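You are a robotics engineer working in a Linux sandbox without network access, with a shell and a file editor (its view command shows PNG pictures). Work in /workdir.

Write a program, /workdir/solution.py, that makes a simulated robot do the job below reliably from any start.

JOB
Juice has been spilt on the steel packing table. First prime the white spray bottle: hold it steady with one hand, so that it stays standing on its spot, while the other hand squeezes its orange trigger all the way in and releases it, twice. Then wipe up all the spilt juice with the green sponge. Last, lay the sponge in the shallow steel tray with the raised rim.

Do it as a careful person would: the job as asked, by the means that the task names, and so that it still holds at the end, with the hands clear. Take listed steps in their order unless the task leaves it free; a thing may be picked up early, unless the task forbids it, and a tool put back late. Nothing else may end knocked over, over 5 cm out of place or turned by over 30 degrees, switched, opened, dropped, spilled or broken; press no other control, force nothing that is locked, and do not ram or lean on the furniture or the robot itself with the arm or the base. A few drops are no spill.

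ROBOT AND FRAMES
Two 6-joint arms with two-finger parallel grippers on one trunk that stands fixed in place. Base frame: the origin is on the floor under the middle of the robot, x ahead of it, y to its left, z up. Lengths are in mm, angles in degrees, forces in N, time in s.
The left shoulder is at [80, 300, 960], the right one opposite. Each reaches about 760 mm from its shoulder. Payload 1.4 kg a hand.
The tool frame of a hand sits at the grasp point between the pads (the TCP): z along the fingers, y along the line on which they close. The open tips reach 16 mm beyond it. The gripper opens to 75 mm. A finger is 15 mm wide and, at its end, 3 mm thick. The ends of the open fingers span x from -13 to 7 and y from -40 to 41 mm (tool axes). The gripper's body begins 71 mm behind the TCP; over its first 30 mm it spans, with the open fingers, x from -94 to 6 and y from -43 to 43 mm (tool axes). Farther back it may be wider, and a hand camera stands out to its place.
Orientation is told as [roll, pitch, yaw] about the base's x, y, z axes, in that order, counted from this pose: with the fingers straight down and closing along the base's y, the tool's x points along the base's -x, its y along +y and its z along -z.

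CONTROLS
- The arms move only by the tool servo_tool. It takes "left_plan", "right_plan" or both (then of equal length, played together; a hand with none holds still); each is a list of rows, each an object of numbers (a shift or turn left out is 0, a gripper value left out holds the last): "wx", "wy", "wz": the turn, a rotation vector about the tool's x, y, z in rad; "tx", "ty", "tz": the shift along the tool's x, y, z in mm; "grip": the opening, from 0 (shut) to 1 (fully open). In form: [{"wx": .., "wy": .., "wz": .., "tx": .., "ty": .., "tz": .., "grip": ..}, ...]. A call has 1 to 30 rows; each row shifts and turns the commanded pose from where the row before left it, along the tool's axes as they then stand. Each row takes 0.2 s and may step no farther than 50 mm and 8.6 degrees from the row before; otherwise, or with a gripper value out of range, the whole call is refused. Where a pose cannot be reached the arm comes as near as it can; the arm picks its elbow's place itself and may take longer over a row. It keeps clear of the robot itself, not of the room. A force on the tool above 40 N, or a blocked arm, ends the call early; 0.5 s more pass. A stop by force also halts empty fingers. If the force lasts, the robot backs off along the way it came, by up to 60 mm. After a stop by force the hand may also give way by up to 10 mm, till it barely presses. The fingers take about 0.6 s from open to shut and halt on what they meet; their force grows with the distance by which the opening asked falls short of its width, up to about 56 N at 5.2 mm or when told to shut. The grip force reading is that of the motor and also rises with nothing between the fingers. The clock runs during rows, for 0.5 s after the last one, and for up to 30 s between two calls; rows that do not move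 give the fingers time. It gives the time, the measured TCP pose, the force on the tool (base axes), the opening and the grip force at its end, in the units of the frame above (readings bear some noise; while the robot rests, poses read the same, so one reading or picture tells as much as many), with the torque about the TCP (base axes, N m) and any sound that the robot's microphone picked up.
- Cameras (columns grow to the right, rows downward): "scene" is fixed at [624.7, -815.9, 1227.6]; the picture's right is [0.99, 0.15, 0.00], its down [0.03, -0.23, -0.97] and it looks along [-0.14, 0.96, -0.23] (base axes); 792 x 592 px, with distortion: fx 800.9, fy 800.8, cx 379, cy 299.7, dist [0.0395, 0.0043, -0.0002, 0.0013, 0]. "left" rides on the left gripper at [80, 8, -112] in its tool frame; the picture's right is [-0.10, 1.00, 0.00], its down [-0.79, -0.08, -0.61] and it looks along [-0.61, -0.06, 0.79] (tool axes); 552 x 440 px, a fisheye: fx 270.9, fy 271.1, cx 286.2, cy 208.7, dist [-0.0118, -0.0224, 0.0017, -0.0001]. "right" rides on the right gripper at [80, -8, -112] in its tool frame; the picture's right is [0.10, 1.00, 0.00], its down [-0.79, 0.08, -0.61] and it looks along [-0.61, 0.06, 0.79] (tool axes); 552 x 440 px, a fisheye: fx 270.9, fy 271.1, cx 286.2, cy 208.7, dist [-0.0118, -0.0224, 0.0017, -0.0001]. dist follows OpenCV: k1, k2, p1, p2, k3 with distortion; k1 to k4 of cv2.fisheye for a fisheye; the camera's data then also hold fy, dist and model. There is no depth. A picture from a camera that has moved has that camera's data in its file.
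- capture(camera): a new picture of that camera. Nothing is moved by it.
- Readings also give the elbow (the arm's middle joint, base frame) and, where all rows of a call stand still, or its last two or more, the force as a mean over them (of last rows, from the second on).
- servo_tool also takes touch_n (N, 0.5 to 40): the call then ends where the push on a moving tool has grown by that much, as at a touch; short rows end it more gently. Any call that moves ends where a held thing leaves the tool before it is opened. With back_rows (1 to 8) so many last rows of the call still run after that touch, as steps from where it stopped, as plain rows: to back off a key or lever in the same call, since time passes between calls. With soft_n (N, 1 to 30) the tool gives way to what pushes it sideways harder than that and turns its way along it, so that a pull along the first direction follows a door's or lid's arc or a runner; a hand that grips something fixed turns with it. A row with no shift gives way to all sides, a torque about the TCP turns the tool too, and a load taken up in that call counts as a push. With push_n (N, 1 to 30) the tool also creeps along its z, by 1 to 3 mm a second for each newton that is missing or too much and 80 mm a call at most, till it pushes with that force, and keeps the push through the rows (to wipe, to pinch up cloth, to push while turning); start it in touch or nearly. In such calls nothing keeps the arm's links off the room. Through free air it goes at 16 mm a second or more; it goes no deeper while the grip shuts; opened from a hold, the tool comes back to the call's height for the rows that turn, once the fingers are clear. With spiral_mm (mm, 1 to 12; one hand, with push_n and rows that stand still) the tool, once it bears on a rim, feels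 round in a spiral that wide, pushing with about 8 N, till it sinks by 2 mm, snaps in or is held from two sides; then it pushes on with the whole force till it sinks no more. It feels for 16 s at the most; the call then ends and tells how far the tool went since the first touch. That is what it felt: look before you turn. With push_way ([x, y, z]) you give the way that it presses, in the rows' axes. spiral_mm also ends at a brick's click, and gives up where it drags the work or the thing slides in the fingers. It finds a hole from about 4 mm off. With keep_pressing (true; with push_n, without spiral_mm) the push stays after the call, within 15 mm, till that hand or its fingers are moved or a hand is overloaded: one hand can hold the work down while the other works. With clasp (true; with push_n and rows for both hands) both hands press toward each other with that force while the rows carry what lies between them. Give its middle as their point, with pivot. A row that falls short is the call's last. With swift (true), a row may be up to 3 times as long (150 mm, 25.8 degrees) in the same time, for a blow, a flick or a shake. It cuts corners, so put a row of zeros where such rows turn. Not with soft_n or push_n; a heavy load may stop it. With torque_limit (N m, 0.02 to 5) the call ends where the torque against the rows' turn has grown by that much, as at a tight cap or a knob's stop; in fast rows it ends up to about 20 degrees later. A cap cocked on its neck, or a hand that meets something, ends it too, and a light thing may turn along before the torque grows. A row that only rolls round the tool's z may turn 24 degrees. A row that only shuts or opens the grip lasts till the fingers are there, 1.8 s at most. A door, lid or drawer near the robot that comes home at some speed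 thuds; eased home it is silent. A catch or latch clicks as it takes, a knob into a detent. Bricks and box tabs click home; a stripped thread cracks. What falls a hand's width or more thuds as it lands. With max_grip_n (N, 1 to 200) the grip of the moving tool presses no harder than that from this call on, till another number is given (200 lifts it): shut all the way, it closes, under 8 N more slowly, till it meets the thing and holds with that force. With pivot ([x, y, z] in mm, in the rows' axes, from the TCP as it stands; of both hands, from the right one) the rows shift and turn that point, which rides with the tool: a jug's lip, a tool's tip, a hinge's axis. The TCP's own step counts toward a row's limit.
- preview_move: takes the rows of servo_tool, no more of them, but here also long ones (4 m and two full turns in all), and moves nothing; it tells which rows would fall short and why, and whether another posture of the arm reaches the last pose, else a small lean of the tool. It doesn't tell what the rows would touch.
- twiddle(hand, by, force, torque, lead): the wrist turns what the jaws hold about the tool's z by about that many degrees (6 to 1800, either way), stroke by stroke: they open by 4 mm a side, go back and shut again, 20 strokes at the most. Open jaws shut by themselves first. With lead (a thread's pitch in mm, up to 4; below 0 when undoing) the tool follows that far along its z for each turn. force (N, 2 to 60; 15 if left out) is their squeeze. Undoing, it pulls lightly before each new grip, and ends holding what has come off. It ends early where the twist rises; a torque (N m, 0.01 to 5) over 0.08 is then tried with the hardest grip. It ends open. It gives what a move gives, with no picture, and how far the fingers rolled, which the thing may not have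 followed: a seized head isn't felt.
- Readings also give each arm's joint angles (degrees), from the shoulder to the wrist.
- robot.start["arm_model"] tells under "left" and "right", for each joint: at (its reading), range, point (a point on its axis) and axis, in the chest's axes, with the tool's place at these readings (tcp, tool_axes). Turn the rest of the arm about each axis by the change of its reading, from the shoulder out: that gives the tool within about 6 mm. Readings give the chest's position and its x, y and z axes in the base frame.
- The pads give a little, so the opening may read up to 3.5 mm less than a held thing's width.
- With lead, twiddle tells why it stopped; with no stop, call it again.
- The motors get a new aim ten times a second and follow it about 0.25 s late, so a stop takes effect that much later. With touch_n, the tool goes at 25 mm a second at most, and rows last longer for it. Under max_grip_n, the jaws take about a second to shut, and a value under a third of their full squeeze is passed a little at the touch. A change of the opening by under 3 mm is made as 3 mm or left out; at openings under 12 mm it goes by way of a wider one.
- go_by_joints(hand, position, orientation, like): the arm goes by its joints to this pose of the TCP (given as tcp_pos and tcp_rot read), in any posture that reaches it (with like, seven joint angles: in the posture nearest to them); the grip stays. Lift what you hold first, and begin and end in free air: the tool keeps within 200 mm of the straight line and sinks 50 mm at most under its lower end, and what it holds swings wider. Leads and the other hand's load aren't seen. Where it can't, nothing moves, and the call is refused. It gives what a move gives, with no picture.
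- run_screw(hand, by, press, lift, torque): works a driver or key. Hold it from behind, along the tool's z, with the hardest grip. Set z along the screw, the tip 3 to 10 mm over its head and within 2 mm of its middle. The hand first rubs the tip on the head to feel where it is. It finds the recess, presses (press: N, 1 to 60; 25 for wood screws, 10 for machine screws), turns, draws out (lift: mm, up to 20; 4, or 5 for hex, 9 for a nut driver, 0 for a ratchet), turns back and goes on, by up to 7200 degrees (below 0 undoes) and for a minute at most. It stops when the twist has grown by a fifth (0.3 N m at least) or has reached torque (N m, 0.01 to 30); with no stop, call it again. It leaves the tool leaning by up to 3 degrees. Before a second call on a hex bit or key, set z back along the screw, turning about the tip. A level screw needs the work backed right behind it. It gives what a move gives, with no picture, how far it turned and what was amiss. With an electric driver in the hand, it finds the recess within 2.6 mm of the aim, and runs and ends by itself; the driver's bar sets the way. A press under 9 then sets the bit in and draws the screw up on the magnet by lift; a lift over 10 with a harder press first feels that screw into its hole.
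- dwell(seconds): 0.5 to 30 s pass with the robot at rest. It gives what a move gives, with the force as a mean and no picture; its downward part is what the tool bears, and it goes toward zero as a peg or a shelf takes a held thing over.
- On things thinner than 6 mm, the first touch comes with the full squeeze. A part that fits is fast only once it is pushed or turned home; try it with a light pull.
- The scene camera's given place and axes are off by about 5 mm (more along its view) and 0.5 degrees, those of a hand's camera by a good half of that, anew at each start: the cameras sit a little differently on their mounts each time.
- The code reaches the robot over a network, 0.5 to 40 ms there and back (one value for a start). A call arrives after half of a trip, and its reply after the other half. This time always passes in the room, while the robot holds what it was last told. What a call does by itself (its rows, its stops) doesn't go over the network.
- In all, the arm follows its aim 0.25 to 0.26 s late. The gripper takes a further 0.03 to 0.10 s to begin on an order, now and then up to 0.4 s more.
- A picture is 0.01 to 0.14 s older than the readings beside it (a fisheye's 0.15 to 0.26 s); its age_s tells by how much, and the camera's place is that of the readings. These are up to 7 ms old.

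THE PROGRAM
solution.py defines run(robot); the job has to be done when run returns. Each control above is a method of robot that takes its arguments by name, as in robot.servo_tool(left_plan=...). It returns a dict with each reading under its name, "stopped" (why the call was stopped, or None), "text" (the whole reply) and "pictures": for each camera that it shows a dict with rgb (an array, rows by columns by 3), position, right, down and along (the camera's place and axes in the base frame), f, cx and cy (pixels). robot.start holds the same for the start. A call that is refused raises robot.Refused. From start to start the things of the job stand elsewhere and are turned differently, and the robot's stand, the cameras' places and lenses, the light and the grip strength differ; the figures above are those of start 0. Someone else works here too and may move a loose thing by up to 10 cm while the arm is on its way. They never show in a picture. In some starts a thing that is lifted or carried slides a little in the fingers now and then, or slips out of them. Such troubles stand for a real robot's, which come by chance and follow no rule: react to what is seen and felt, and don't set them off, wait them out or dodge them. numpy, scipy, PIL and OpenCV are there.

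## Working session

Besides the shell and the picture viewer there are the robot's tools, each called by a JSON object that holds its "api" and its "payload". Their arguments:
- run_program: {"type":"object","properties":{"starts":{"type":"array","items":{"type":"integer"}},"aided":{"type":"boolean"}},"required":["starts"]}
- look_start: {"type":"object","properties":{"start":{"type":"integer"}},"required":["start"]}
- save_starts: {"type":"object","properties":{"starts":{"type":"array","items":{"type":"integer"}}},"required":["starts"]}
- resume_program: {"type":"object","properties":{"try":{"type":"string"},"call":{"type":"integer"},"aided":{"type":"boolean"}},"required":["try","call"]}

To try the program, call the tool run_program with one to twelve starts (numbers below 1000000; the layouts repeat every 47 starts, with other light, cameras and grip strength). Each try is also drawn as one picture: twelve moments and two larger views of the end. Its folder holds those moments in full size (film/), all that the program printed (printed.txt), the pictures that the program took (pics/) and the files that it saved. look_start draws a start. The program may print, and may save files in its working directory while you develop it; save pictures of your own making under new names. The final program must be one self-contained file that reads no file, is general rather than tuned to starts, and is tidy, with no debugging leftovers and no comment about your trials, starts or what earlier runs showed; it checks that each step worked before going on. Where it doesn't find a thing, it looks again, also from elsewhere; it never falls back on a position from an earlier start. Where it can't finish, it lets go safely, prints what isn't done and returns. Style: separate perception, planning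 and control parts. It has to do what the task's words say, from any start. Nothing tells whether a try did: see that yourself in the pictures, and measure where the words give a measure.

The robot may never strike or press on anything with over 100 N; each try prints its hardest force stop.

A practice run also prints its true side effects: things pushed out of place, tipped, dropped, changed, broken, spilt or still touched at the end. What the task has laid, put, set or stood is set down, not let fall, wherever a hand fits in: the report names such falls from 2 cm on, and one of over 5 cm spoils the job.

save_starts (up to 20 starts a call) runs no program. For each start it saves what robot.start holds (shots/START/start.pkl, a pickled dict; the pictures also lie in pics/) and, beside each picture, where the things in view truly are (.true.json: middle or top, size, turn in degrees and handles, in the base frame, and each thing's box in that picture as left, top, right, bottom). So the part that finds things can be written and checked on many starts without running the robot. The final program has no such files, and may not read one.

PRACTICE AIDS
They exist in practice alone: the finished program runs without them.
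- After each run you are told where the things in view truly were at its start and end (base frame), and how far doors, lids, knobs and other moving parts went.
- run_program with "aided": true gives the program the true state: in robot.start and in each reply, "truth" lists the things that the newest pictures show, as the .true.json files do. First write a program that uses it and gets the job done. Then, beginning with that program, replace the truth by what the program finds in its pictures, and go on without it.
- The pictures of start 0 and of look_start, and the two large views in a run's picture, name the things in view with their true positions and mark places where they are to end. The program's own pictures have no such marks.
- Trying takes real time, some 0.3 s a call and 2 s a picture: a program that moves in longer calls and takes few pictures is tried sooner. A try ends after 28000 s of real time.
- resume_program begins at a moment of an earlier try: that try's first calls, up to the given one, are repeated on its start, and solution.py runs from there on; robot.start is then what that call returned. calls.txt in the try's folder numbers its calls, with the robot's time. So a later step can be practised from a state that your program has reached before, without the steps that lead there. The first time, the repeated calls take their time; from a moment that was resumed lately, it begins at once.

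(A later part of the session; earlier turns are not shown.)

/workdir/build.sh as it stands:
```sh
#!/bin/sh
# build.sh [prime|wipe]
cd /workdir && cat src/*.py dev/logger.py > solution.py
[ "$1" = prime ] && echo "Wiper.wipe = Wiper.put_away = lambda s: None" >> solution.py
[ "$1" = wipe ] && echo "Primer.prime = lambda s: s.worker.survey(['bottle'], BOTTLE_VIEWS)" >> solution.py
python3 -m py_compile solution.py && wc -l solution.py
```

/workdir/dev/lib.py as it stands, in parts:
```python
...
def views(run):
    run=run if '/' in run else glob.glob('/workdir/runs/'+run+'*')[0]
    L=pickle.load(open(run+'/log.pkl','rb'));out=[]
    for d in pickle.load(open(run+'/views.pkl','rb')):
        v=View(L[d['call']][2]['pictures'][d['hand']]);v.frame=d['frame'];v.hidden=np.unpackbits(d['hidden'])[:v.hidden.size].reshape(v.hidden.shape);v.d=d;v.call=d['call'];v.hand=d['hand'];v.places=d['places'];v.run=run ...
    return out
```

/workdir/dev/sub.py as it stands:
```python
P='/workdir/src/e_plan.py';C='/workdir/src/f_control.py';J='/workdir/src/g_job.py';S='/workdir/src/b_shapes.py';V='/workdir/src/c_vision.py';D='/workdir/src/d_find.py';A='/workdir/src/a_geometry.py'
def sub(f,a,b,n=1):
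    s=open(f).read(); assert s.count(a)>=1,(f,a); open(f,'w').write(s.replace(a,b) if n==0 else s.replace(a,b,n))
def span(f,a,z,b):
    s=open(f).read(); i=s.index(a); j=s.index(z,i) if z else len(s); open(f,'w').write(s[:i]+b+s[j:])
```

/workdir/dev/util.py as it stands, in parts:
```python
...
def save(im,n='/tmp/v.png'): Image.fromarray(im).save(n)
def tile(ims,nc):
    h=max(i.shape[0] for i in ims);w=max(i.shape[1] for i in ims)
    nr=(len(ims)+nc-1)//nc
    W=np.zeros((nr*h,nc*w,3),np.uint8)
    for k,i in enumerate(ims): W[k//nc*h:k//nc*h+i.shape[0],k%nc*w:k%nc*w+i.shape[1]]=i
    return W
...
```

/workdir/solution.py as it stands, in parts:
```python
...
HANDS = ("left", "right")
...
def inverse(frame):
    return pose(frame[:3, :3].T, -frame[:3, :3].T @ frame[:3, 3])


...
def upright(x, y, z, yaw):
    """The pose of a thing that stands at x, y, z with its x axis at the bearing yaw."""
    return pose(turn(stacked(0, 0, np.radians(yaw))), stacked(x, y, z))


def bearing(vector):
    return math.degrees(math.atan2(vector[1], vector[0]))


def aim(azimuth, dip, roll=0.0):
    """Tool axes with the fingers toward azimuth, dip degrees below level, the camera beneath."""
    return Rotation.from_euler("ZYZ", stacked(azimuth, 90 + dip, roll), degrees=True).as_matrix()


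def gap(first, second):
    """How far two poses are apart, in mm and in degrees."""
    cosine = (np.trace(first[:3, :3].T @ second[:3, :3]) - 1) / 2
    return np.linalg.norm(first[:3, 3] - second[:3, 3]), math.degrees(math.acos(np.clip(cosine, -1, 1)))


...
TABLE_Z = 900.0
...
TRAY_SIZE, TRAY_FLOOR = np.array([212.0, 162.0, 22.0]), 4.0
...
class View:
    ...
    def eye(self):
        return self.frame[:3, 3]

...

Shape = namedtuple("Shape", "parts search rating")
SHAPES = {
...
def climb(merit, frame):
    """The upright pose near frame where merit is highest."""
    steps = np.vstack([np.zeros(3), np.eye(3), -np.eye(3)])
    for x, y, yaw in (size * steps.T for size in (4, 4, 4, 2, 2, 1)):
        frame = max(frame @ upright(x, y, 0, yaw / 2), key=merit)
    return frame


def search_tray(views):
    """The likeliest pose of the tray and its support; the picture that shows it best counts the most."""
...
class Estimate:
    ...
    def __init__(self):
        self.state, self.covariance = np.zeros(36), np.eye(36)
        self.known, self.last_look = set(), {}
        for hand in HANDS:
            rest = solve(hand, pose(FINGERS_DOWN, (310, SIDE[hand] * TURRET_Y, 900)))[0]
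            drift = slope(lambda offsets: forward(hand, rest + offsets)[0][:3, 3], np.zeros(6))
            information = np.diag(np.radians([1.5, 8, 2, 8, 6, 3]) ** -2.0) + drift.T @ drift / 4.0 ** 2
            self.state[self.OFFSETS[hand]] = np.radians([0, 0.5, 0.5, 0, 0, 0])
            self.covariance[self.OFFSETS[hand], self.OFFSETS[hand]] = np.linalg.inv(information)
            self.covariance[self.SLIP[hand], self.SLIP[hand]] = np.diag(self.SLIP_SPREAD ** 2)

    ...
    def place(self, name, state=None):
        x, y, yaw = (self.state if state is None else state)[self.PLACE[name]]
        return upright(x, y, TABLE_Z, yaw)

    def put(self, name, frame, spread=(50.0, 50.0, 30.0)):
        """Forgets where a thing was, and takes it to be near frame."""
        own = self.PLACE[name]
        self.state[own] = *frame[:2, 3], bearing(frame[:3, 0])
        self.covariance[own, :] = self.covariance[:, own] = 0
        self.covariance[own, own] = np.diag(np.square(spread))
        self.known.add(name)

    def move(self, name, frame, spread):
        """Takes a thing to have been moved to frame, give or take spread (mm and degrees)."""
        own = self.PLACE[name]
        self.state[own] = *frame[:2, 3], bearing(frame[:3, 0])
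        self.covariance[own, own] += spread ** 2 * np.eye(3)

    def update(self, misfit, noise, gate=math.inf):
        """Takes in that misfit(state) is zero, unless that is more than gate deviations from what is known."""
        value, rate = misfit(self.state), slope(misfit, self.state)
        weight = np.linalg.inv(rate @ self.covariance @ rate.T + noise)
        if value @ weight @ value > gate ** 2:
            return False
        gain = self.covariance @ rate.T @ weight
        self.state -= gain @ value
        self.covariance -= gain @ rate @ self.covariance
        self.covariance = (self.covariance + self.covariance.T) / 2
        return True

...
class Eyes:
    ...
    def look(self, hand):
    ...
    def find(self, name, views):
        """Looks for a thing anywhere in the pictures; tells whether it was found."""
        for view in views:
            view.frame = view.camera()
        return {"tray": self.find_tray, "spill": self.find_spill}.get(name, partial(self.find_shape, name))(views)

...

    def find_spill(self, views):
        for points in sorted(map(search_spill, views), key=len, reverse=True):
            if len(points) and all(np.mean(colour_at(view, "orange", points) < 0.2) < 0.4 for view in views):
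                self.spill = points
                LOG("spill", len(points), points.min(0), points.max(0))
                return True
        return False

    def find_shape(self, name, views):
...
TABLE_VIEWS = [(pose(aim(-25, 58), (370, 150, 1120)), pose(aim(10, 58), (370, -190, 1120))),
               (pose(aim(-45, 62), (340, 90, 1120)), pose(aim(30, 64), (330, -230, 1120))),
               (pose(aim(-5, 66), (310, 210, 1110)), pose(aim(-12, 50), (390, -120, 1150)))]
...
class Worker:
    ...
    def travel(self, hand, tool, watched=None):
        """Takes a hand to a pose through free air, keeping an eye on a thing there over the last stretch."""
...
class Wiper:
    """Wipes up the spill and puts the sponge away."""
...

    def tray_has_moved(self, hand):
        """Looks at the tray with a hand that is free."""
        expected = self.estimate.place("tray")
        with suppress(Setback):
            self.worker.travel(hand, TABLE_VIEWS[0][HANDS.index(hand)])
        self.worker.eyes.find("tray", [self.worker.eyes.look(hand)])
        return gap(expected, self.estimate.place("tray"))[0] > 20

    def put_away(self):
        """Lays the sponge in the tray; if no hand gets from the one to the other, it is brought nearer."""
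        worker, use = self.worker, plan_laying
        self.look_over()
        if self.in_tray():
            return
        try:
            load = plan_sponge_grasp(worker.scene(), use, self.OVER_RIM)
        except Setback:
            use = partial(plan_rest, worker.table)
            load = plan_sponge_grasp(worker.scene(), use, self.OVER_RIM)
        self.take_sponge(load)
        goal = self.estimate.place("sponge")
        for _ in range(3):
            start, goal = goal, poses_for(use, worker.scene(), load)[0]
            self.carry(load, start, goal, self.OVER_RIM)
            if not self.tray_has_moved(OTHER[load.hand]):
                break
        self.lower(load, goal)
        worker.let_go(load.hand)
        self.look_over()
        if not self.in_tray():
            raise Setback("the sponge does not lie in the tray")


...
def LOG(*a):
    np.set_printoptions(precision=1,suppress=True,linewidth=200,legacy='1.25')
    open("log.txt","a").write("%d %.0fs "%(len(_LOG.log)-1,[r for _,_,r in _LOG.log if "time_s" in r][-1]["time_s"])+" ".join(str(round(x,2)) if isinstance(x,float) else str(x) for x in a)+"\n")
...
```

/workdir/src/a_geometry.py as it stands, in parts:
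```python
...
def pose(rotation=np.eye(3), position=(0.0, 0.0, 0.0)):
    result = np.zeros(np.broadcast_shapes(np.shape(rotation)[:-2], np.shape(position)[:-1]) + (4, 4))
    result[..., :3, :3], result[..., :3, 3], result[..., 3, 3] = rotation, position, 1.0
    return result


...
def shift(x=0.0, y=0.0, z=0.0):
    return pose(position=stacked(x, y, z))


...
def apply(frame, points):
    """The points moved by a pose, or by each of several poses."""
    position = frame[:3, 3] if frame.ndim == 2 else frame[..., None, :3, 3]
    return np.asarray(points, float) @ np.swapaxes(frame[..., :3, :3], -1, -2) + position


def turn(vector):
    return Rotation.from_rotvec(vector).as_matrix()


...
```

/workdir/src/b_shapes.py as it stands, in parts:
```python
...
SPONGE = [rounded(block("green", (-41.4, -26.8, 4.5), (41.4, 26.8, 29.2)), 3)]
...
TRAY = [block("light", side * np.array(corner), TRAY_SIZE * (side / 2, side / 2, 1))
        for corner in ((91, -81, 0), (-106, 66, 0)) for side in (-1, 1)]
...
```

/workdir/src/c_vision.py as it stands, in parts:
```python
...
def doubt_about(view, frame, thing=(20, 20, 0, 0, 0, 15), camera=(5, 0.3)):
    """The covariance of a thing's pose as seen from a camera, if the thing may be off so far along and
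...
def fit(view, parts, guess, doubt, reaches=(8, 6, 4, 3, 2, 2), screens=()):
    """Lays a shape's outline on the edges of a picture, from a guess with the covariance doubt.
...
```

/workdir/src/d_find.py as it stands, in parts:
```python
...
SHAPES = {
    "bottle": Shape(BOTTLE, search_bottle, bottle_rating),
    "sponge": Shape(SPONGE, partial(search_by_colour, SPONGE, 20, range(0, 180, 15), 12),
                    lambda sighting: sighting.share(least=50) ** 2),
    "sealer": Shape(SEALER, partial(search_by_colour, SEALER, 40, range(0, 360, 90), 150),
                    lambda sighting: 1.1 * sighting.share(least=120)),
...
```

{"api": "run_program", "payload": {"starts": [300,307,310,313,319], "aided": true}}

```text
start 300: the program ran to its end; ended at 548 s after 323 calls; force stops 0; side effects: none; picture: runs/024_start300/film.png
truly, at the start (base frame, mm): spray bottle middle [604.0, 139.0, 1035.0], turned 110.0 degrees; third spray bottle trigger middle [616.0, 104.0, 1125.0], turned to -0.0 degrees (shut 0.0, open 20.0); sponge middle [480.0, 80.0, 915.0]; shallow steel tray middle [618.0, -260.0, 911.0], turned 0.0 degrees; label scale print button middle [585.0, -538.0, 919.0], slid to -0.0 (shut 0.0, open 3.0); label scale tare button middle [585.0, -572.0, 919.0], slid to -0.0 (shut 0.0, open 3.0); label scale middle [695.0, -480.0, 909.0], turned -90.0 degrees
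truly, at the end (base frame, mm): spray bottle middle [604.0, 140.0, 1035.0], turned 109.0 degrees; third spray bottle trigger middle [616.0, 105.0, 1125.0], turned to -0.0 degrees (shut 0.0, open 20.0); sponge middle [541.0, -276.0, 931.0]; shallow steel tray middle [618.0, -260.0, 911.0], turned 0.0 degrees; bag sealer bar middle [763.0, -27.0, 1019.0], turned to 22.0 degrees (shut 0.0, open 22.0)
truly, parts that move: third spray bottle trigger turns from 0 (shut) to 20 (open) degrees: -0 at the start, -0 to 20 on the way, -0 at the end; label scale print button slides from 0 (shut) to 3 (open) mm: -0 at the start, -0 to -0 on the way, -0 at the end; label scale tare button slides from 0 (shut) to 3 (open) mm: -0 at the start, -0 to -0 on the way, -0 at the end; bag sealer bar turns from 0 (shut) to 22 (open) degrees: 22 at the start, 22 to 22 on the way, 22 at the end; stopcock turns from 90 (shut) to 0 (open) degrees: 0 at the start, 0 to 0 on the way, 0 at the end; label scale pan slides from 0 (shut) to 9 (open) mm: 0.2 at the start, 0.2 to 0.2 on the way, 0.2 at the end
FAKE bottle 3 67
priming the bottle: the bottle has moved
FAKE sponge 64 8
wiping up the juice: the sponge is not where it was
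FAKE tray -83 -19
laying the sponge in the tray: not found: sponge
laying the sponge in the tray: not found: sponge
laying the sponge in the tray: not found: sponge
laying the sponge in the tray: not found: sponge
laying the sponge in the tray: not found: sponge
laying the sponge in the tray: not found: sponge
wiping up the juice: not found: sponge
wiping up the juice: not found: sponge
wiping up the juice: not found: sponge
wiping up the juice: not found: sponge
wiping up the juice: not found: sponge
wiping up the juice: not found: sponge
Not done: laying the sponge in the tray, wiping up the juice
cpu 170.3 calls 324

start 307: the program ran to its end; ended at 350 s after 193 calls; force stops 0; side effects: none; picture: runs/024_start307/film.png
truly, at the start (base frame, mm): spray bottle middle [568.0, 179.0, 1035.0], turned -59.0 degrees; third spray bottle trigger middle [549.0, 211.0, 1125.0], turned to -0.0 degrees (shut 0.0, open 20.0); sponge middle [430.0, 130.0, 915.0]; shallow steel tray middle [552.0, -196.0, 911.0], turned -86.0 degrees; label scale print button middle [543.0, -488.0, 919.0], slid to -0.0 (shut 0.0, open 3.0); label scale tare button middle [543.0, -522.0, 919.0], slid to -0.0 (shut 0.0, open 3.0); label scale middle [653.0, -430.0, 909.0], turned -90.0 degrees; label scale pan middle [677.0, -430.0, 929.0], slid to 0.2 (shut 0.0, open 9.0); rye loaf middle [486.0, -700.0, 937.0], turned 20.0 degrees; bag sealer bar middle [713.0, 23.0, 1019.0], turned to 22.0 degrees (shut 0.0, open 22.0)
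truly, at the end (base frame, mm): spray bottle middle [568.0, 178.0, 1035.0], turned -60.0 degrees; third spray bottle trigger middle [549.0, 210.0, 1125.0], turned to -0.0 degrees (shut 0.0, open 20.0); sponge middle [553.0, -190.0, 919.0]; shallow steel tray middle [552.0, -196.0, 911.0], turned -86.0 degrees; bag sealer bar middle [713.0, 23.0, 1019.0], turned to 22.0 degrees (shut 0.0, open 22.0); label scale print button middle [543.0, -488.0, 919.0], slid to -0.0 (shut 0.0, open 3.0); label scale tare button middle [543.0, -522.0, 919.0], slid to -0.0 (shut 0.0, open 3.0); label scale middle [653.0, -430.0, 909.0], turned -90.0 degrees; label scale pan middle [677.0, -430.0, 929.0], slid to 0.2 (shut 0.0, open 9.0)
truly, parts that move: third spray bottle trigger turns from 0 (shut) to 20 (open) degrees: -0 at the start, -0 to 20 on the way, -0 at the end; label scale print button slides from 0 (shut) to 3 (open) mm: -0 at the start, -0 to -0 on the way, -0 at the end; label scale tare button slides from 0 (shut) to 3 (open) mm: -0 at the start, -0 to -0 on the way, -0 at the end; label scale pan slides from 0 (shut) to 9 (open) mm: 0.2 at the start, 0.2 to 0.2 on the way, 0.2 at the end; bag sealer bar turns from 0 (shut) to 22 (open) degrees: 22 at the start, 22 to 22 on the way, 22 at the end; stopcock turns from 90 (shut) to 0 (open) degrees: 0 at the start, 0 to 0 on the way, 0 at the end
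FAKE bottle -62 7
priming the bottle: the bottle has moved
FAKE sponge 11 55
wiping up the juice: the sponge has moved
FAKE tray -33 -39
Done.
cpu 120.3 calls 194

start 310: the program ran to its end; ended at 346 s after 189 calls; force stops 0; side effects: none; picture: runs/024_start310/film.png
truly, at the start (base frame, mm): spray bottle middle [568.0, 188.0, 1035.0], turned -161.0 degrees; third spray bottle trigger middle [603.0, 200.0, 1125.0], turned to -0.0 degrees (shut 0.0, open 20.0); sponge middle [430.0, 130.0, 915.0]; shallow steel tray middle [590.0, -177.0, 911.0], turned -176.0 degrees; label scale print button middle [552.0, -488.0, 919.0], slid to -0.0 (shut 0.0, open 3.0); label scale tare button middle [552.0, -522.0, 919.0], slid to -0.0 (shut 0.0, open 3.0); label scale middle [662.0, -430.0, 909.0], turned -90.0 degrees; label scale pan middle [686.0, -430.0, 929.0], slid to 0.2 (shut 0.0, open 9.0); rye loaf middle [495.0, -700.0, 937.0], turned 20.0 degrees; bag sealer bar middle [713.0, 23.0, 1019.0], turned to 22.0 degrees (shut 0.0, open 22.0)
truly, at the end (base frame, mm): spray bottle middle [569.0, 189.0, 1035.0], turned -158.0 degrees; third spray bottle trigger middle [603.0, 203.0, 1125.0], turned to -0.0 degrees (shut 0.0, open 20.0); sponge middle [586.0, -164.0, 919.0]; shallow steel tray middle [590.0, -177.0, 911.0], turned -176.0 degrees; bag sealer bar middle [713.0, 23.0, 1019.0], turned to 22.0 degrees (shut 0.0, open 22.0); label scale print button middle [552.0, -488.0, 919.0], slid to -0.0 (shut 0.0, open 3.0); label scale tare button middle [552.0, -522.0, 919.0], slid to -0.0 (shut 0.0, open 3.0); label scale middle [662.0, -430.0, 909.0], turned -90.0 degrees; label scale pan middle [686.0, -430.0, 929.0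], slid to 0.2 (shut 0.0, open 9.0)
truly, parts that move: third spray bottle trigger turns from 0 (shut) to 20 (open) degrees: -0 at the start, -0 to 20 on the way, -0 at the end; label scale print button slides from 0 (shut) to 3 (open) mm: -0 at the start, -0 to -0 on the way, -0 at the end; label scale tare button slides from 0 (shut) to 3 (open) mm: -0 at the start, -0 to -0 on the way, -0 at the end; label scale pan slides from 0 (shut) to 9 (open) mm: 0.2 at the start, 0.2 to 0.2 on the way, 0.2 at the end; bag sealer bar turns from 0 (shut) to 22 (open) degrees: 22 at the start, 22 to 22 on the way, 22 at the end; stopcock turns from 90 (shut) to 0 (open) degrees: 0 at the start, 0 to 0 on the way, 0 at the end
FAKE bottle -61 0
priming the bottle: the bottle has moved
FAKE sponge -52 67
wiping up the juice: the sponge has moved
FAKE tray -26 -66
Done.
cpu 120.3 calls 190

start 313: the program ran to its end; ended at 412 s after 236 calls; force stops 0; side effects: none; picture: runs/024_start313/film.png
truly, at the start (base frame, mm): spray bottle middle [646.0, 155.0, 1035.0], turned 127.0 degrees; third spray bottle trigger middle [668.0, 126.0, 1125.0], turned to -0.0 degrees (shut 0.0, open 20.0); sponge middle [480.0, 80.0, 915.0]; shallow steel tray middle [586.0, -251.0, 911.0], turned -12.0 degrees; label scale print button middle [611.0, -538.0, 919.0], slid to -0.0 (shut 0.0, open 3.0); label scale tare button middle [611.0, -572.0, 919.0], slid to -0.0 (shut 0.0, open 3.0)
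truly, at the end (base frame, mm): spray bottle middle [647.0, 156.0, 1035.0], turned 127.0 degrees; third spray bottle trigger middle [668.0, 126.0, 1125.0], turned to -0.0 degrees (shut 0.0, open 20.0); sponge middle [532.0, -260.0, 927.0]; shallow steel tray middle [586.0, -251.0, 911.0], turned -12.0 degrees; bag sealer bar middle [763.0, -27.0, 1019.0], turned to 22.0 degrees (shut 0.0, open 22.0)
truly, parts that move: third spray bottle trigger turns from 0 (shut) to 20 (open) degrees: -0 at the start, -0 to 20 on the way, -0 at the end; label scale print button slides from 0 (shut) to 3 (open) mm: -0 at the start, -0 to -0 on the way, -0 at the end; label scale tare button slides from 0 (shut) to 3 (open) mm: -0 at the start, -0 to -0 on the way, -0 at the end; bag sealer bar turns from 0 (shut) to 22 (open) degrees: 22 at the start, 22 to 22 on the way, 22 at the end; stopcock turns from 90 (shut) to 0 (open) degrees: 0 at the start, 0 to 0 on the way, 0 at the end; label scale pan slides from 0 (shut) to 9 (open) mm: 0.2 at the start, 0.2 to 0.2 on the way, 0.2 at the end
FAKE bottle -60 -61
priming the bottle: the bottle has moved
FAKE sponge -16 65
wiping up the juice: the sponge has moved
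FAKE tray -63 -9
laying the sponge in the tray: the sponge does not lie in the tray
laying the sponge in the tray: no hand can take the sponge to where it is needed
laying the sponge in the tray: no hand can take the sponge to where it is needed
laying the sponge in the tray: no hand can take the sponge to where it is needed
laying the sponge in the tray: not found: sponge
laying the sponge in the tray: no hand can take the sponge to where it is needed
Not done: laying the sponge in the tray
cpu 141.6 calls 237

start 319: the program ran to its end; ended at 347 s after 188 calls; force stops 0; side effects: none; picture: runs/024_start319/film.png
truly, at the start (base frame, mm): spray bottle middle [628.0, 78.0, 1035.0], turned 59.0 degrees; third spray bottle trigger middle [609.0, 46.0, 1125.0], turned to -0.0 degrees (shut 0.0, open 20.0); sponge middle [480.0, 80.0, 915.0]; shallow steel tray middle [641.0, -214.0, 911.0], turned -176.0 degrees; label scale print button middle [619.0, -538.0, 919.0], slid to -0.0 (shut 0.0, open 3.0); label scale tare button middle [619.0, -572.0, 919.0], slid to -0.0 (shut 0.0, open 3.0)
truly, at the end (base frame, mm): spray bottle middle [627.0, 78.0, 1035.0], turned 61.0 degrees; third spray bottle trigger middle [609.0, 46.0, 1125.0], turned to -0.0 degrees (shut 0.0, open 20.0); sponge middle [641.0, -205.0, 919.0]; shallow steel tray middle [641.0, -214.0, 911.0], turned -176.0 degrees; bag sealer bar middle [763.0, -27.0, 1019.0], turned to 22.0 degrees (shut 0.0, open 22.0)
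truly, parts that move: third spray bottle trigger turns from 0 (shut) to 20 (open) degrees: -0 at the start, -0 to 20 on the way, -0 at the end; label scale print button slides from 0 (shut) to 3 (open) mm: -0 at the start, -0 to -0 on the way, -0 at the end; label scale tare button slides from 0 (shut) to 3 (open) mm: -0 at the start, -0 to -0 on the way, -0 at the end; bag sealer bar turns from 0 (shut) to 22 (open) degrees: 22 at the start, 22 to 22 on the way, 22 at the end; stopcock turns from 90 (shut) to 0 (open) degrees: 0 at the start, 0 to 0 on the way, 0 at the end; label scale pan slides from 0 (shut) to 9 (open) mm: 0.2 at the start, 0.2 to 0.2 on the way, 0.2 at the end
FAKE bottle -74 -15
priming the bottle: the bottle has moved
FAKE sponge 42 31
wiping up the juice: the sponge is not where it was
FAKE tray -84 18
Done.
cpu 124.8 calls 189
```

```bash
cd /workdir/dev && export OMP_NUM_THREADS=1 OPENBLAS_NUM_THREADS=1 && for s in 300 307 310 313 319; do grep -A6 "FAKE tray" ../runs/024_start$s/log.txt | grep " tray 0" | head -2; done; cat > t27.py <<'E'
from lib import *
ims=[]
for s in (300,313,319):
    run='/workdir/runs/024_start%d'%s
    c=[int(l.split()[0]) for l in open(run+'/log.txt') if 'FAKE tray' in l][0]
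    V=[v for v in views(run) if v.call>c]
    for v in (V[0],V[2]):
        im=v.rgb.copy();im[v.hidden>0]=im[v.hidden>0]*.6;ims.append(im[::-1,::-1])
save(tile(ims[::2]+ims[1::2],3))
E
python3 t27.py
```

```text
174 316s tray 0.27143154 [ 616.1 -251.2] 168.0
183 330s tray 0.36803013 [ 622. -261.] 0.0
176 319s tray 0.37845686 [ 554.1 -194. ] 93.5
180 326s tray 0.33274972 [ 554.1 -193. ] 93.0
173 315s tray 0.33652696 [ 587.  -167.9] 6.0
176 320s tray 0.26531047 [ 586. -170.] 0.5
179 317s tray 0.28686586 [ 590.8 -244.1] 172.0
188 330s tray 0.41331372 [ 590.1 -249.5] 166.0
172 313s tray 0.30452383 [ 648.2 -213. ] 3.0
175 319s tray 0.28559837 [ 648.3 -214. ] 8.5
```

View /tmp/v.png

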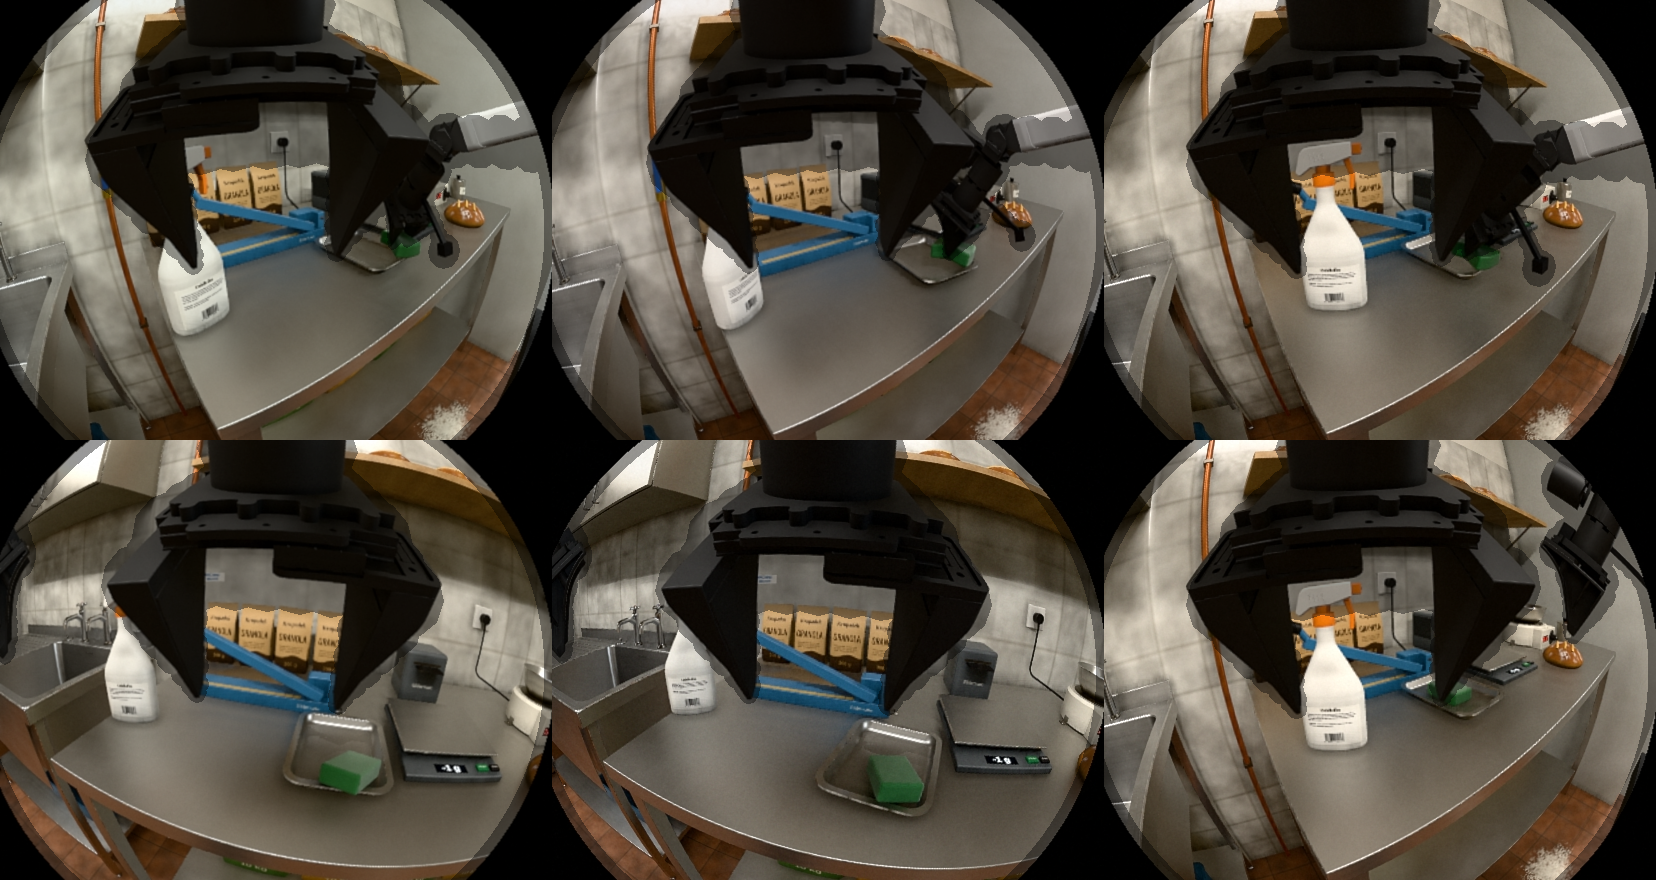

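```bash
cd /workdir/dev && export OMP_NUM_THREADS=1 OPENBLAS_NUM_THREADS=1 && cat > t28.py <<'E'
from lib import *
for s,tr in ((300,(541,-276,931)),(313,(532,-260,927)),(319,(641,-205,919)),(307,(553,-190,919))):
    run='/workdir/runs/024_start%d'%s
    c=[int(l.split()[0]) for l in open(run+'/log.txt') if 'FAKE tray' in l][0]
    V=[v for v in views(run) if v.call>c+6 and v.hand=='right'][:3]
    for v in V:
        scr=[(p,v.places['tray']) for p in TRAY]
        best=max(SHAPES['sponge'].search(v,scr),key=SHAPES['sponge'].rating)
        o=[]
        for k in (0,1):
            F=best.frame;sight=F[:3,3]-v.eye;F=shift(*(sight/sight[2]*14))@F
            tilts=[(0,0)] if k==0 else [(0,0),(.25,0),(-.25,0),(0,.25),(0,-.25)]
            G=[F@shift(z=16)@pose(turn((*t,0)))@shift(z=-16) for t in tilts]
            f=max((fit(v,SPONGE,g,doubt_about(v,g,(20,20,4,10,10,15)),screens=scr) for g in G),key=SHAPES['sponge'].rating)
            o.append('%.2f err %s tilt %d'%(SHAPES['sponge'].rating(f),(apply(f.frame,(0,0,15))-tr).round(),np.degrees(np.arccos(f.frame[2,2]))))
        print(s,v.call,'upright %.2f'%SHAPES['sponge'].rating(best),(apply(best.frame,(0,0,15))-tr).round(),'|',' | '.join(o))
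E
python3 t28.py
```

```text
300 183 upright 0.23 [ 22.  -6. -15.] | 0.28 err [ 5. -4. -0.] tilt 6 | 0.32 err [ 6. -3. -1.] tilt 9
300 187 upright 0.25 [ 28.  -1. -18.] | 0.23 err [14. -2. -7.] tilt 6 | 0.33 err [13.  0. -8.] tilt 26
300 191 upright 0.22 [ 23.  -8. -16.] | 0.70 err [18. -6. -6.] tilt 15 | 0.77 err [16. -5. -5.] tilt 16
313 188 upright 0.49 [  7.  -3. -12.] | 0.90 err [ 3. -1. -3.] tilt 11 | 0.90 err [ 3. -1. -3.] tilt 11
313 192 upright 0.58 [  8.  -2. -12.] | 0.75 err [ 2. -1. -3.] tilt 10 | 0.78 err [ 1. -1. -2.] tilt 11
313 196 upright 0.51 [  6.  -4. -11.] | 0.97 err [ 3. -0. -3.] tilt 11 | 0.97 err [ 3. -0. -3.] tilt 11
319 184 upright 0.69 [13. -4. -5.] | 0.70 err [-7. -6.  7.] tilt 4 | 0.76 err [-10.  -6.   9.] tilt 4
319 186 upright 0.68 [13. -5. -5.] | 0.68 err [-8. -3.  8.] tilt 3 | 0.75 err [-8. -3.  8.] tilt 3
319 188 upright 0.61 [13. -1. -6.] | 0.73 err [-7. -4.  7.] tilt 3 | 0.73 err [-7. -4.  7.] tilt 3
307 189 upright 0.85 [ 8. -3. -6.] | 0.88 err [ 3. -4.  1.] tilt 4 | 0.88 err [ 3. -4.  1.] tilt 4
307 191 upright 0.95 [ 7. -2. -5.] | 0.92 err [ 3. -2.  1.] tilt 5 | 0.92 err [ 3. -2.  1.] tilt 5
307 193 upright 0.89 [ 7. -1. -5.] | 0.89 err [ 3. -2.  1.] tilt 5 | 0.89 err [ 3. -2.  1.] tilt 5
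```

```bash
cd /workdir/dev && python3 - <<'E'
from sub import *
sub(D,'''Shape = namedtuple("Shape"''','''def tilted_fits(view, parts, level, screens):
    """The fits of a shape that looks as if it lay at level, but is raised and tilted."""
    sight = level[:3, 3] - view.eye
    raised = shift(*sight / sight[2] * 0.6 * TRAY_SIZE[2]) @ level
    starts = raised @ pose(turn(0.25 * np.array([(1, 0, 0), (-1, 0, 0), (0, 1, 0), (0, -1, 0)])))
    return [fit(view, parts, start, doubt_about(view, start, (20, 20, 4, 10, 10, 15)), screens=screens)
            for start in starts]


Shape = namedtuple("Shape"''')
sub(D,"        self.known, self.last_look = set(), {}","        self.known, self.last_look, self.leans = set(), {}, {}")
sub(D,"        return upright(x, y, TABLE_Z, yaw)\n\n    def put","        return upright(x, y, TABLE_Z, yaw) @ self.leans.get(name, np.eye(4))\n\n    def put")
span(D,"    def put(self, name","    def update",'''    def move(self, name, frame, spread):
        """Takes a thing to have been moved to frame, give or take spread (mm and degrees)."""
        own = self.PLACE[name]
        self.state[own] = *frame[:2, 3], bearing(frame[:3, 0])
        self.covariance[own, own] += np.square(spread) * np.eye(3)
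        self.leans.pop(name, None)

    def put(self, name, frame, tilted=False):
        """Forgets where a thing was, and takes it to be near frame: flat on the table, unless tilted."""
        self.covariance[self.PLACE[name], :] = self.covariance[:, self.PLACE[name]] = 0
        self.move(name, frame, (50.0, 50.0, 30.0))
        self.known.add(name)
        if tilted:
            self.leans[name] = inverse(self.place(name)) @ frame

''')
span(D,'''        return {"tray": self.find_tray''',"    def find_spill",'''        special = {"tray": self.find_tray, "spill": self.find_spill, "sponge": self.find_sponge}
        return special[name](views) if name in special else self.find_shape(name, views)

    def find_tray(self, views, least=0.3):
        frame, support = search_tray(views)
        LOG("tray", support, frame[:2, 3], bearing(frame[:3, 0]), "least", least)
        if support > least:
            self.estimate.put("tray", frame)
        return support > least

    def tray_has_moved(self, view):
        """Tells whether a picture shows the tray clearly better elsewhere than where it was."""
        expected, support = self.estimate.place("tray"), partial(tray_support, view)
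        self.find_tray([view], max(support(climb(support, expected)) + 0.07, 0.24))
        return gap(expected, self.estimate.place("tray"))[0] > 15

    def find_sponge(self, views):
        """Looks for the sponge lying flat, else lying tilted, as it would on the tray's rim."""
        if self.find_shape("sponge", views):
            return True
        shape, screens = SHAPES["sponge"], self.screens("sponge")
        fits = [sighting for view in views for level in shape.search(view, screens)
                for sighting in tilted_fits(view, SPONGE, level.frame, screens) if shape.rating(sighting) > self.GOOD]
        LOG("tilted", [round(shape.rating(f), 2) for f in fits])
        if fits:
            self.estimate.put("sponge", max(fits, key=shape.rating).frame, tilted=True)
        return bool(fits)

''')
span(J,"    def tray_has_moved","    def put_away",'''    def tray_has_moved(self, hand):
        """Looks at the tray with a hand that is free."""
        position = TABLE_VIEWS[0][HANDS.index(hand)][:3, 3]
        with suppress(Setback):
            self.worker.travel(hand, pose(aim(bearing(self.estimate.place("tray")[:3, 3] - position), 56), position))
        return self.worker.eyes.tray_has_moved(self.worker.eyes.look(hand))

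''')
E
cd .. && ./build.sh wipe && cat >> solution.py <<'E'
_R=np.random.default_rng();_did=[]
_t0=Wiper.take_sponge;_m0=Wiper.tray_has_moved
def _ts(s,load):
    _t0(s,load)
    if not _did:
        e=s.estimate;a=_R.uniform(1.2,5.2);d=_R.uniform(55,80);_did.append(1)
        e.state[e.PLACE['tray']]+=[d*np.cos(a),d*np.sin(a),0];print('FAKE tray',round(d*np.cos(a)),round(d*np.sin(a)));LOG('FAKE tray')
def _mv(s,h):
    r=_m0(s,h);print('moved?',r)
    if len(_did)==1:_did.append(1);return False
    return r
Wiper.take_sponge=_ts;Wiper.tray_has_moved=_mv;Wiper.wipe=lambda s:None
E
```

```text
2040 solution.py
```

{"api": "run_program", "payload": {"starts": [300,313,307,310], "aided": true}}

```text
start 300: the program ran to its end; ended at 142 s after 74 calls; force stops 0; side effects: bake sponge was laid on the spill, not wiped over it; picture: runs/025_start300/film.png
truly, at the start (base frame, mm): spray bottle middle [604.0, 139.0, 1035.0], turned 110.0 degrees; third spray bottle trigger middle [616.0, 104.0, 1125.0], turned to -0.0 degrees (shut 0.0, open 20.0); sponge middle [480.0, 80.0, 915.0]; shallow steel tray middle [618.0, -260.0, 911.0], turned 0.0 degrees; label scale print button middle [585.0, -538.0, 919.0], slid to -0.0 (shut 0.0, open 3.0); label scale tare button middle [585.0, -572.0, 919.0], slid to -0.0 (shut 0.0, open 3.0); label scale middle [695.0, -480.0, 909.0], turned -90.0 degrees
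truly, at the end (base frame, mm): spray bottle middle [604.0, 139.0, 1035.0], turned 110.0 degrees; third spray bottle trigger middle [616.0, 104.0, 1125.0], turned to -0.0 degrees (shut 0.0, open 20.0); sponge middle [617.0, -271.0, 919.0]; shallow steel tray middle [618.0, -260.0, 911.0], turned 0.0 degrees; bag sealer bar middle [763.0, -27.0, 1019.0], turned to 22.0 degrees (shut 0.0, open 22.0)
truly, parts that move: third spray bottle trigger turns from 0 (shut) to 20 (open) degrees: -0 at the start, -0 to -0 on the way, -0 at the end; label scale print button slides from 0 (shut) to 3 (open) mm: -0 at the start, -0 to -0 on the way, -0 at the end; label scale tare button slides from 0 (shut) to 3 (open) mm: -0 at the start, -0 to -0 on the way, -0 at the end; bag sealer bar turns from 0 (shut) to 22 (open) degrees: 22 at the start, 22 to 22 on the way, 22 at the end; label scale pan slides from 0 (shut) to 9 (open) mm: 0.2 at the start, 0.2 to 0.2 on the way, 0.2 at the end
FAKE tray -9 -54
moved? True
laying the sponge in the tray: the sponge does not lie in the tray
moved? False
Done.
cpu 50.3 calls 75

start 313: the program ran to its end; ended at 153 s after 79 calls; force stops 0; side effects: bake sponge was laid on the spill, not wiped over it; picture: runs/025_start313/film.png
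truly, at the start (base frame, mm): spray bottle middle [646.0, 155.0, 1035.0], turned 127.0 degrees; third spray bottle trigger middle [668.0, 126.0, 1125.0], turned to -0.0 degrees (shut 0.0, open 20.0); sponge middle [480.0, 80.0, 915.0]; shallow steel tray middle [586.0, -251.0, 911.0], turned -12.0 degrees; label scale print button middle [611.0, -538.0, 919.0], slid to -0.0 (shut 0.0, open 3.0); label scale tare button middle [611.0, -572.0, 919.0], slid to -0.0 (shut 0.0, open 3.0)
truly, at the end (base frame, mm): spray bottle middle [646.0, 155.0, 1035.0], turned 127.0 degrees; third spray bottle trigger middle [668.0, 126.0, 1125.0], turned to -0.0 degrees (shut 0.0, open 20.0); sponge middle [586.0, -252.0, 919.0]; shallow steel tray middle [586.0, -251.0, 911.0], turned -12.0 degrees; bag sealer bar middle [763.0, -27.0, 1019.0], turned to 22.0 degrees (shut 0.0, open 22.0)
truly, parts that move: third spray bottle trigger turns from 0 (shut) to 20 (open) degrees: -0 at the start, -0 to -0 on the way, -0 at the end; label scale print button slides from 0 (shut) to 3 (open) mm: -0 at the start, -0 to -0 on the way, -0 at the end; label scale tare button slides from 0 (shut) to 3 (open) mm: -0 at the start, -0 to -0 on the way, -0 at the end; bag sealer bar turns from 0 (shut) to 22 (open) degrees: 22 at the start, 22 to 22 on the way, 22 at the end; label scale pan slides from 0 (shut) to 9 (open) mm: 0.2 at the start, 0.2 to 0.2 on the way, 0.2 at the end
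FAKE tray -25 73
moved? True
laying the sponge in the tray: the sponge does not lie in the tray
laying the sponge in the tray: no hand can take the sponge to where it is needed
moved? False
Done.
cpu 62.5 calls 80

start 307: the program ran to its end; ended at 147 s after 85 calls; force stops 0; side effects: bake sponge was laid on the spill, not wiped over it; picture: runs/025_start307/film.png
truly, at the start (base frame, mm): spray bottle middle [568.0, 179.0, 1035.0], turned -59.0 degrees; third spray bottle trigger middle [549.0, 211.0, 1125.0], turned to -0.0 degrees (shut 0.0, open 20.0); sponge middle [430.0, 130.0, 915.0]; shallow steel tray middle [552.0, -196.0, 911.0], turned -86.0 degrees; label scale print button middle [543.0, -488.0, 919.0], slid to -0.0 (shut 0.0, open 3.0); label scale tare button middle [543.0, -522.0, 919.0], slid to -0.0 (shut 0.0, open 3.0); label scale middle [653.0, -430.0, 909.0], turned -90.0 degrees; label scale pan middle [677.0, -430.0, 929.0], slid to 0.2 (shut 0.0, open 9.0); rye loaf middle [486.0, -700.0, 937.0], turned 20.0 degrees; bag sealer bar middle [713.0, 23.0, 1019.0], turned to 22.0 degrees (shut 0.0, open 22.0)
truly, at the end (base frame, mm): spray bottle middle [568.0, 179.0, 1035.0], turned -59.0 degrees; third spray bottle trigger middle [549.0, 211.0, 1125.0], turned to -0.0 degrees (shut 0.0, open 20.0); sponge middle [555.0, -191.0, 919.0]; shallow steel tray middle [552.0, -196.0, 911.0], turned -86.0 degrees; bag sealer bar middle [713.0, 23.0, 1019.0], turned to 22.0 degrees (shut 0.0, open 22.0); label scale print button middle [543.0, -488.0, 919.0], slid to -0.0 (shut 0.0, open 3.0); label scale tare button middle [543.0, -522.0, 919.0], slid to -0.0 (shut 0.0, open 3.0); label scale middle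 [653.0, -430.0, 909.0], turned -90.0 degrees; label scale pan middle [677.0, -430.0, 929.0], slid to 0.2 (shut 0.0, open 9.0)
truly, parts that move: third spray bottle trigger turns from 0 (shut) to 20 (open) degrees: -0 at the start, -0 to -0 on the way, -0 at the end; label scale print button slides from 0 (shut) to 3 (open) mm: -0 at the start, -0 to -0 on the way, -0 at the end; label scale tare button slides from 0 (shut) to 3 (open) mm: -0 at the start, -0 to -0 on the way, -0 at the end; label scale pan slides from 0 (shut) to 9 (open) mm: 0.2 at the start, 0.2 to 0.2 on the way, 0.2 at the end; bag sealer bar turns from 0 (shut) to 22 (open) degrees: 22 at the start, 22 to 22 on the way, 22 at the end
FAKE tray -69 -19
moved? True
laying the sponge in the tray: the sponge does not lie in the tray
moved? False
Done.
cpu 48.9 calls 86

start 310: the program ran to its end; ended at 110 s after 55 calls; force stops 0; side effects: bake sponge was laid on the spill, not wiped over it; picture: runs/025_start310/film.png
truly, at the start (base frame, mm): spray bottle middle [568.0, 188.0, 1035.0], turned -161.0 degrees; third spray bottle trigger middle [603.0, 200.0, 1125.0], turned to -0.0 degrees (shut 0.0, open 20.0); sponge middle [430.0, 130.0, 915.0]; shallow steel tray middle [590.0, -177.0, 911.0], turned -176.0 degrees; label scale print button middle [552.0, -488.0, 919.0], slid to -0.0 (shut 0.0, open 3.0); label scale tare button middle [552.0, -522.0, 919.0], slid to -0.0 (shut 0.0, open 3.0); label scale middle [662.0, -430.0, 909.0], turned -90.0 degrees; label scale pan middle [686.0, -430.0, 929.0], slid to 0.2 (shut 0.0, open 9.0); rye loaf middle [495.0, -700.0, 937.0], turned 20.0 degrees; bag sealer bar middle [713.0, 23.0, 1019.0], turned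 to 22.0 degrees (shut 0.0, open 22.0)
truly, at the end (base frame, mm): spray bottle middle [568.0, 188.0, 1035.0], turned -161.0 degrees; third spray bottle trigger middle [603.0, 200.0, 1125.0], turned to -0.0 degrees (shut 0.0, open 20.0); sponge middle [538.0, -206.0, 927.0]; shallow steel tray middle [590.0, -177.0, 911.0], turned -176.0 degrees; bag sealer bar middle [713.0, 23.0, 1019.0], turned to 22.0 degrees (shut 0.0, open 22.0); label scale print button middle [552.0, -488.0, 919.0], slid to -0.0 (shut 0.0, open 3.0); label scale tare button middle [552.0, -522.0, 919.0], slid to -0.0 (shut 0.0, open 3.0); label scale middle [662.0, -430.0, 909.0], turned -90.0 degrees; label scale pan middle [686.0, -430.0, 929.0], slid to 0.2 (shut 0.0, open 9.0)
truly, parts that move: third spray bottle trigger turns from 0 (shut) to 20 (open) degrees: -0 at the start, -0 to -0 on the way, -0 at the end; label scale print button slides from 0 (shut) to 3 (open) mm: -0 at the start, -0 to -0 on the way, -0 at the end; label scale tare button slides from 0 (shut) to 3 (open) mm: -0 at the start, -0 to -0 on the way, -0 at the end; label scale pan slides from 0 (shut) to 9 (open) mm: 0.2 at the start, 0.2 to 0.2 on the way, 0.2 at the end; bag sealer bar turns from 0 (shut) to 22 (open) degrees: 22 at the start, 22 to 22 on the way, 22 at the end
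FAKE tray -59 -37
moved? True
laying the sponge in the tray: the sponge does not lie in the tray
laying the sponge in the tray: no hand can take the sponge to where it is needed
laying the sponge in the tray: no hand can take the sponge to where it is needed
laying the sponge in the tray: no hand can take the sponge to where it is needed
laying the sponge in the tray: no hand can take the sponge to where it is needed
laying the sponge in the tray: no hand can take the sponge to where it is needed
Not done: laying the sponge in the tray
cpu 55.4 calls 56
```

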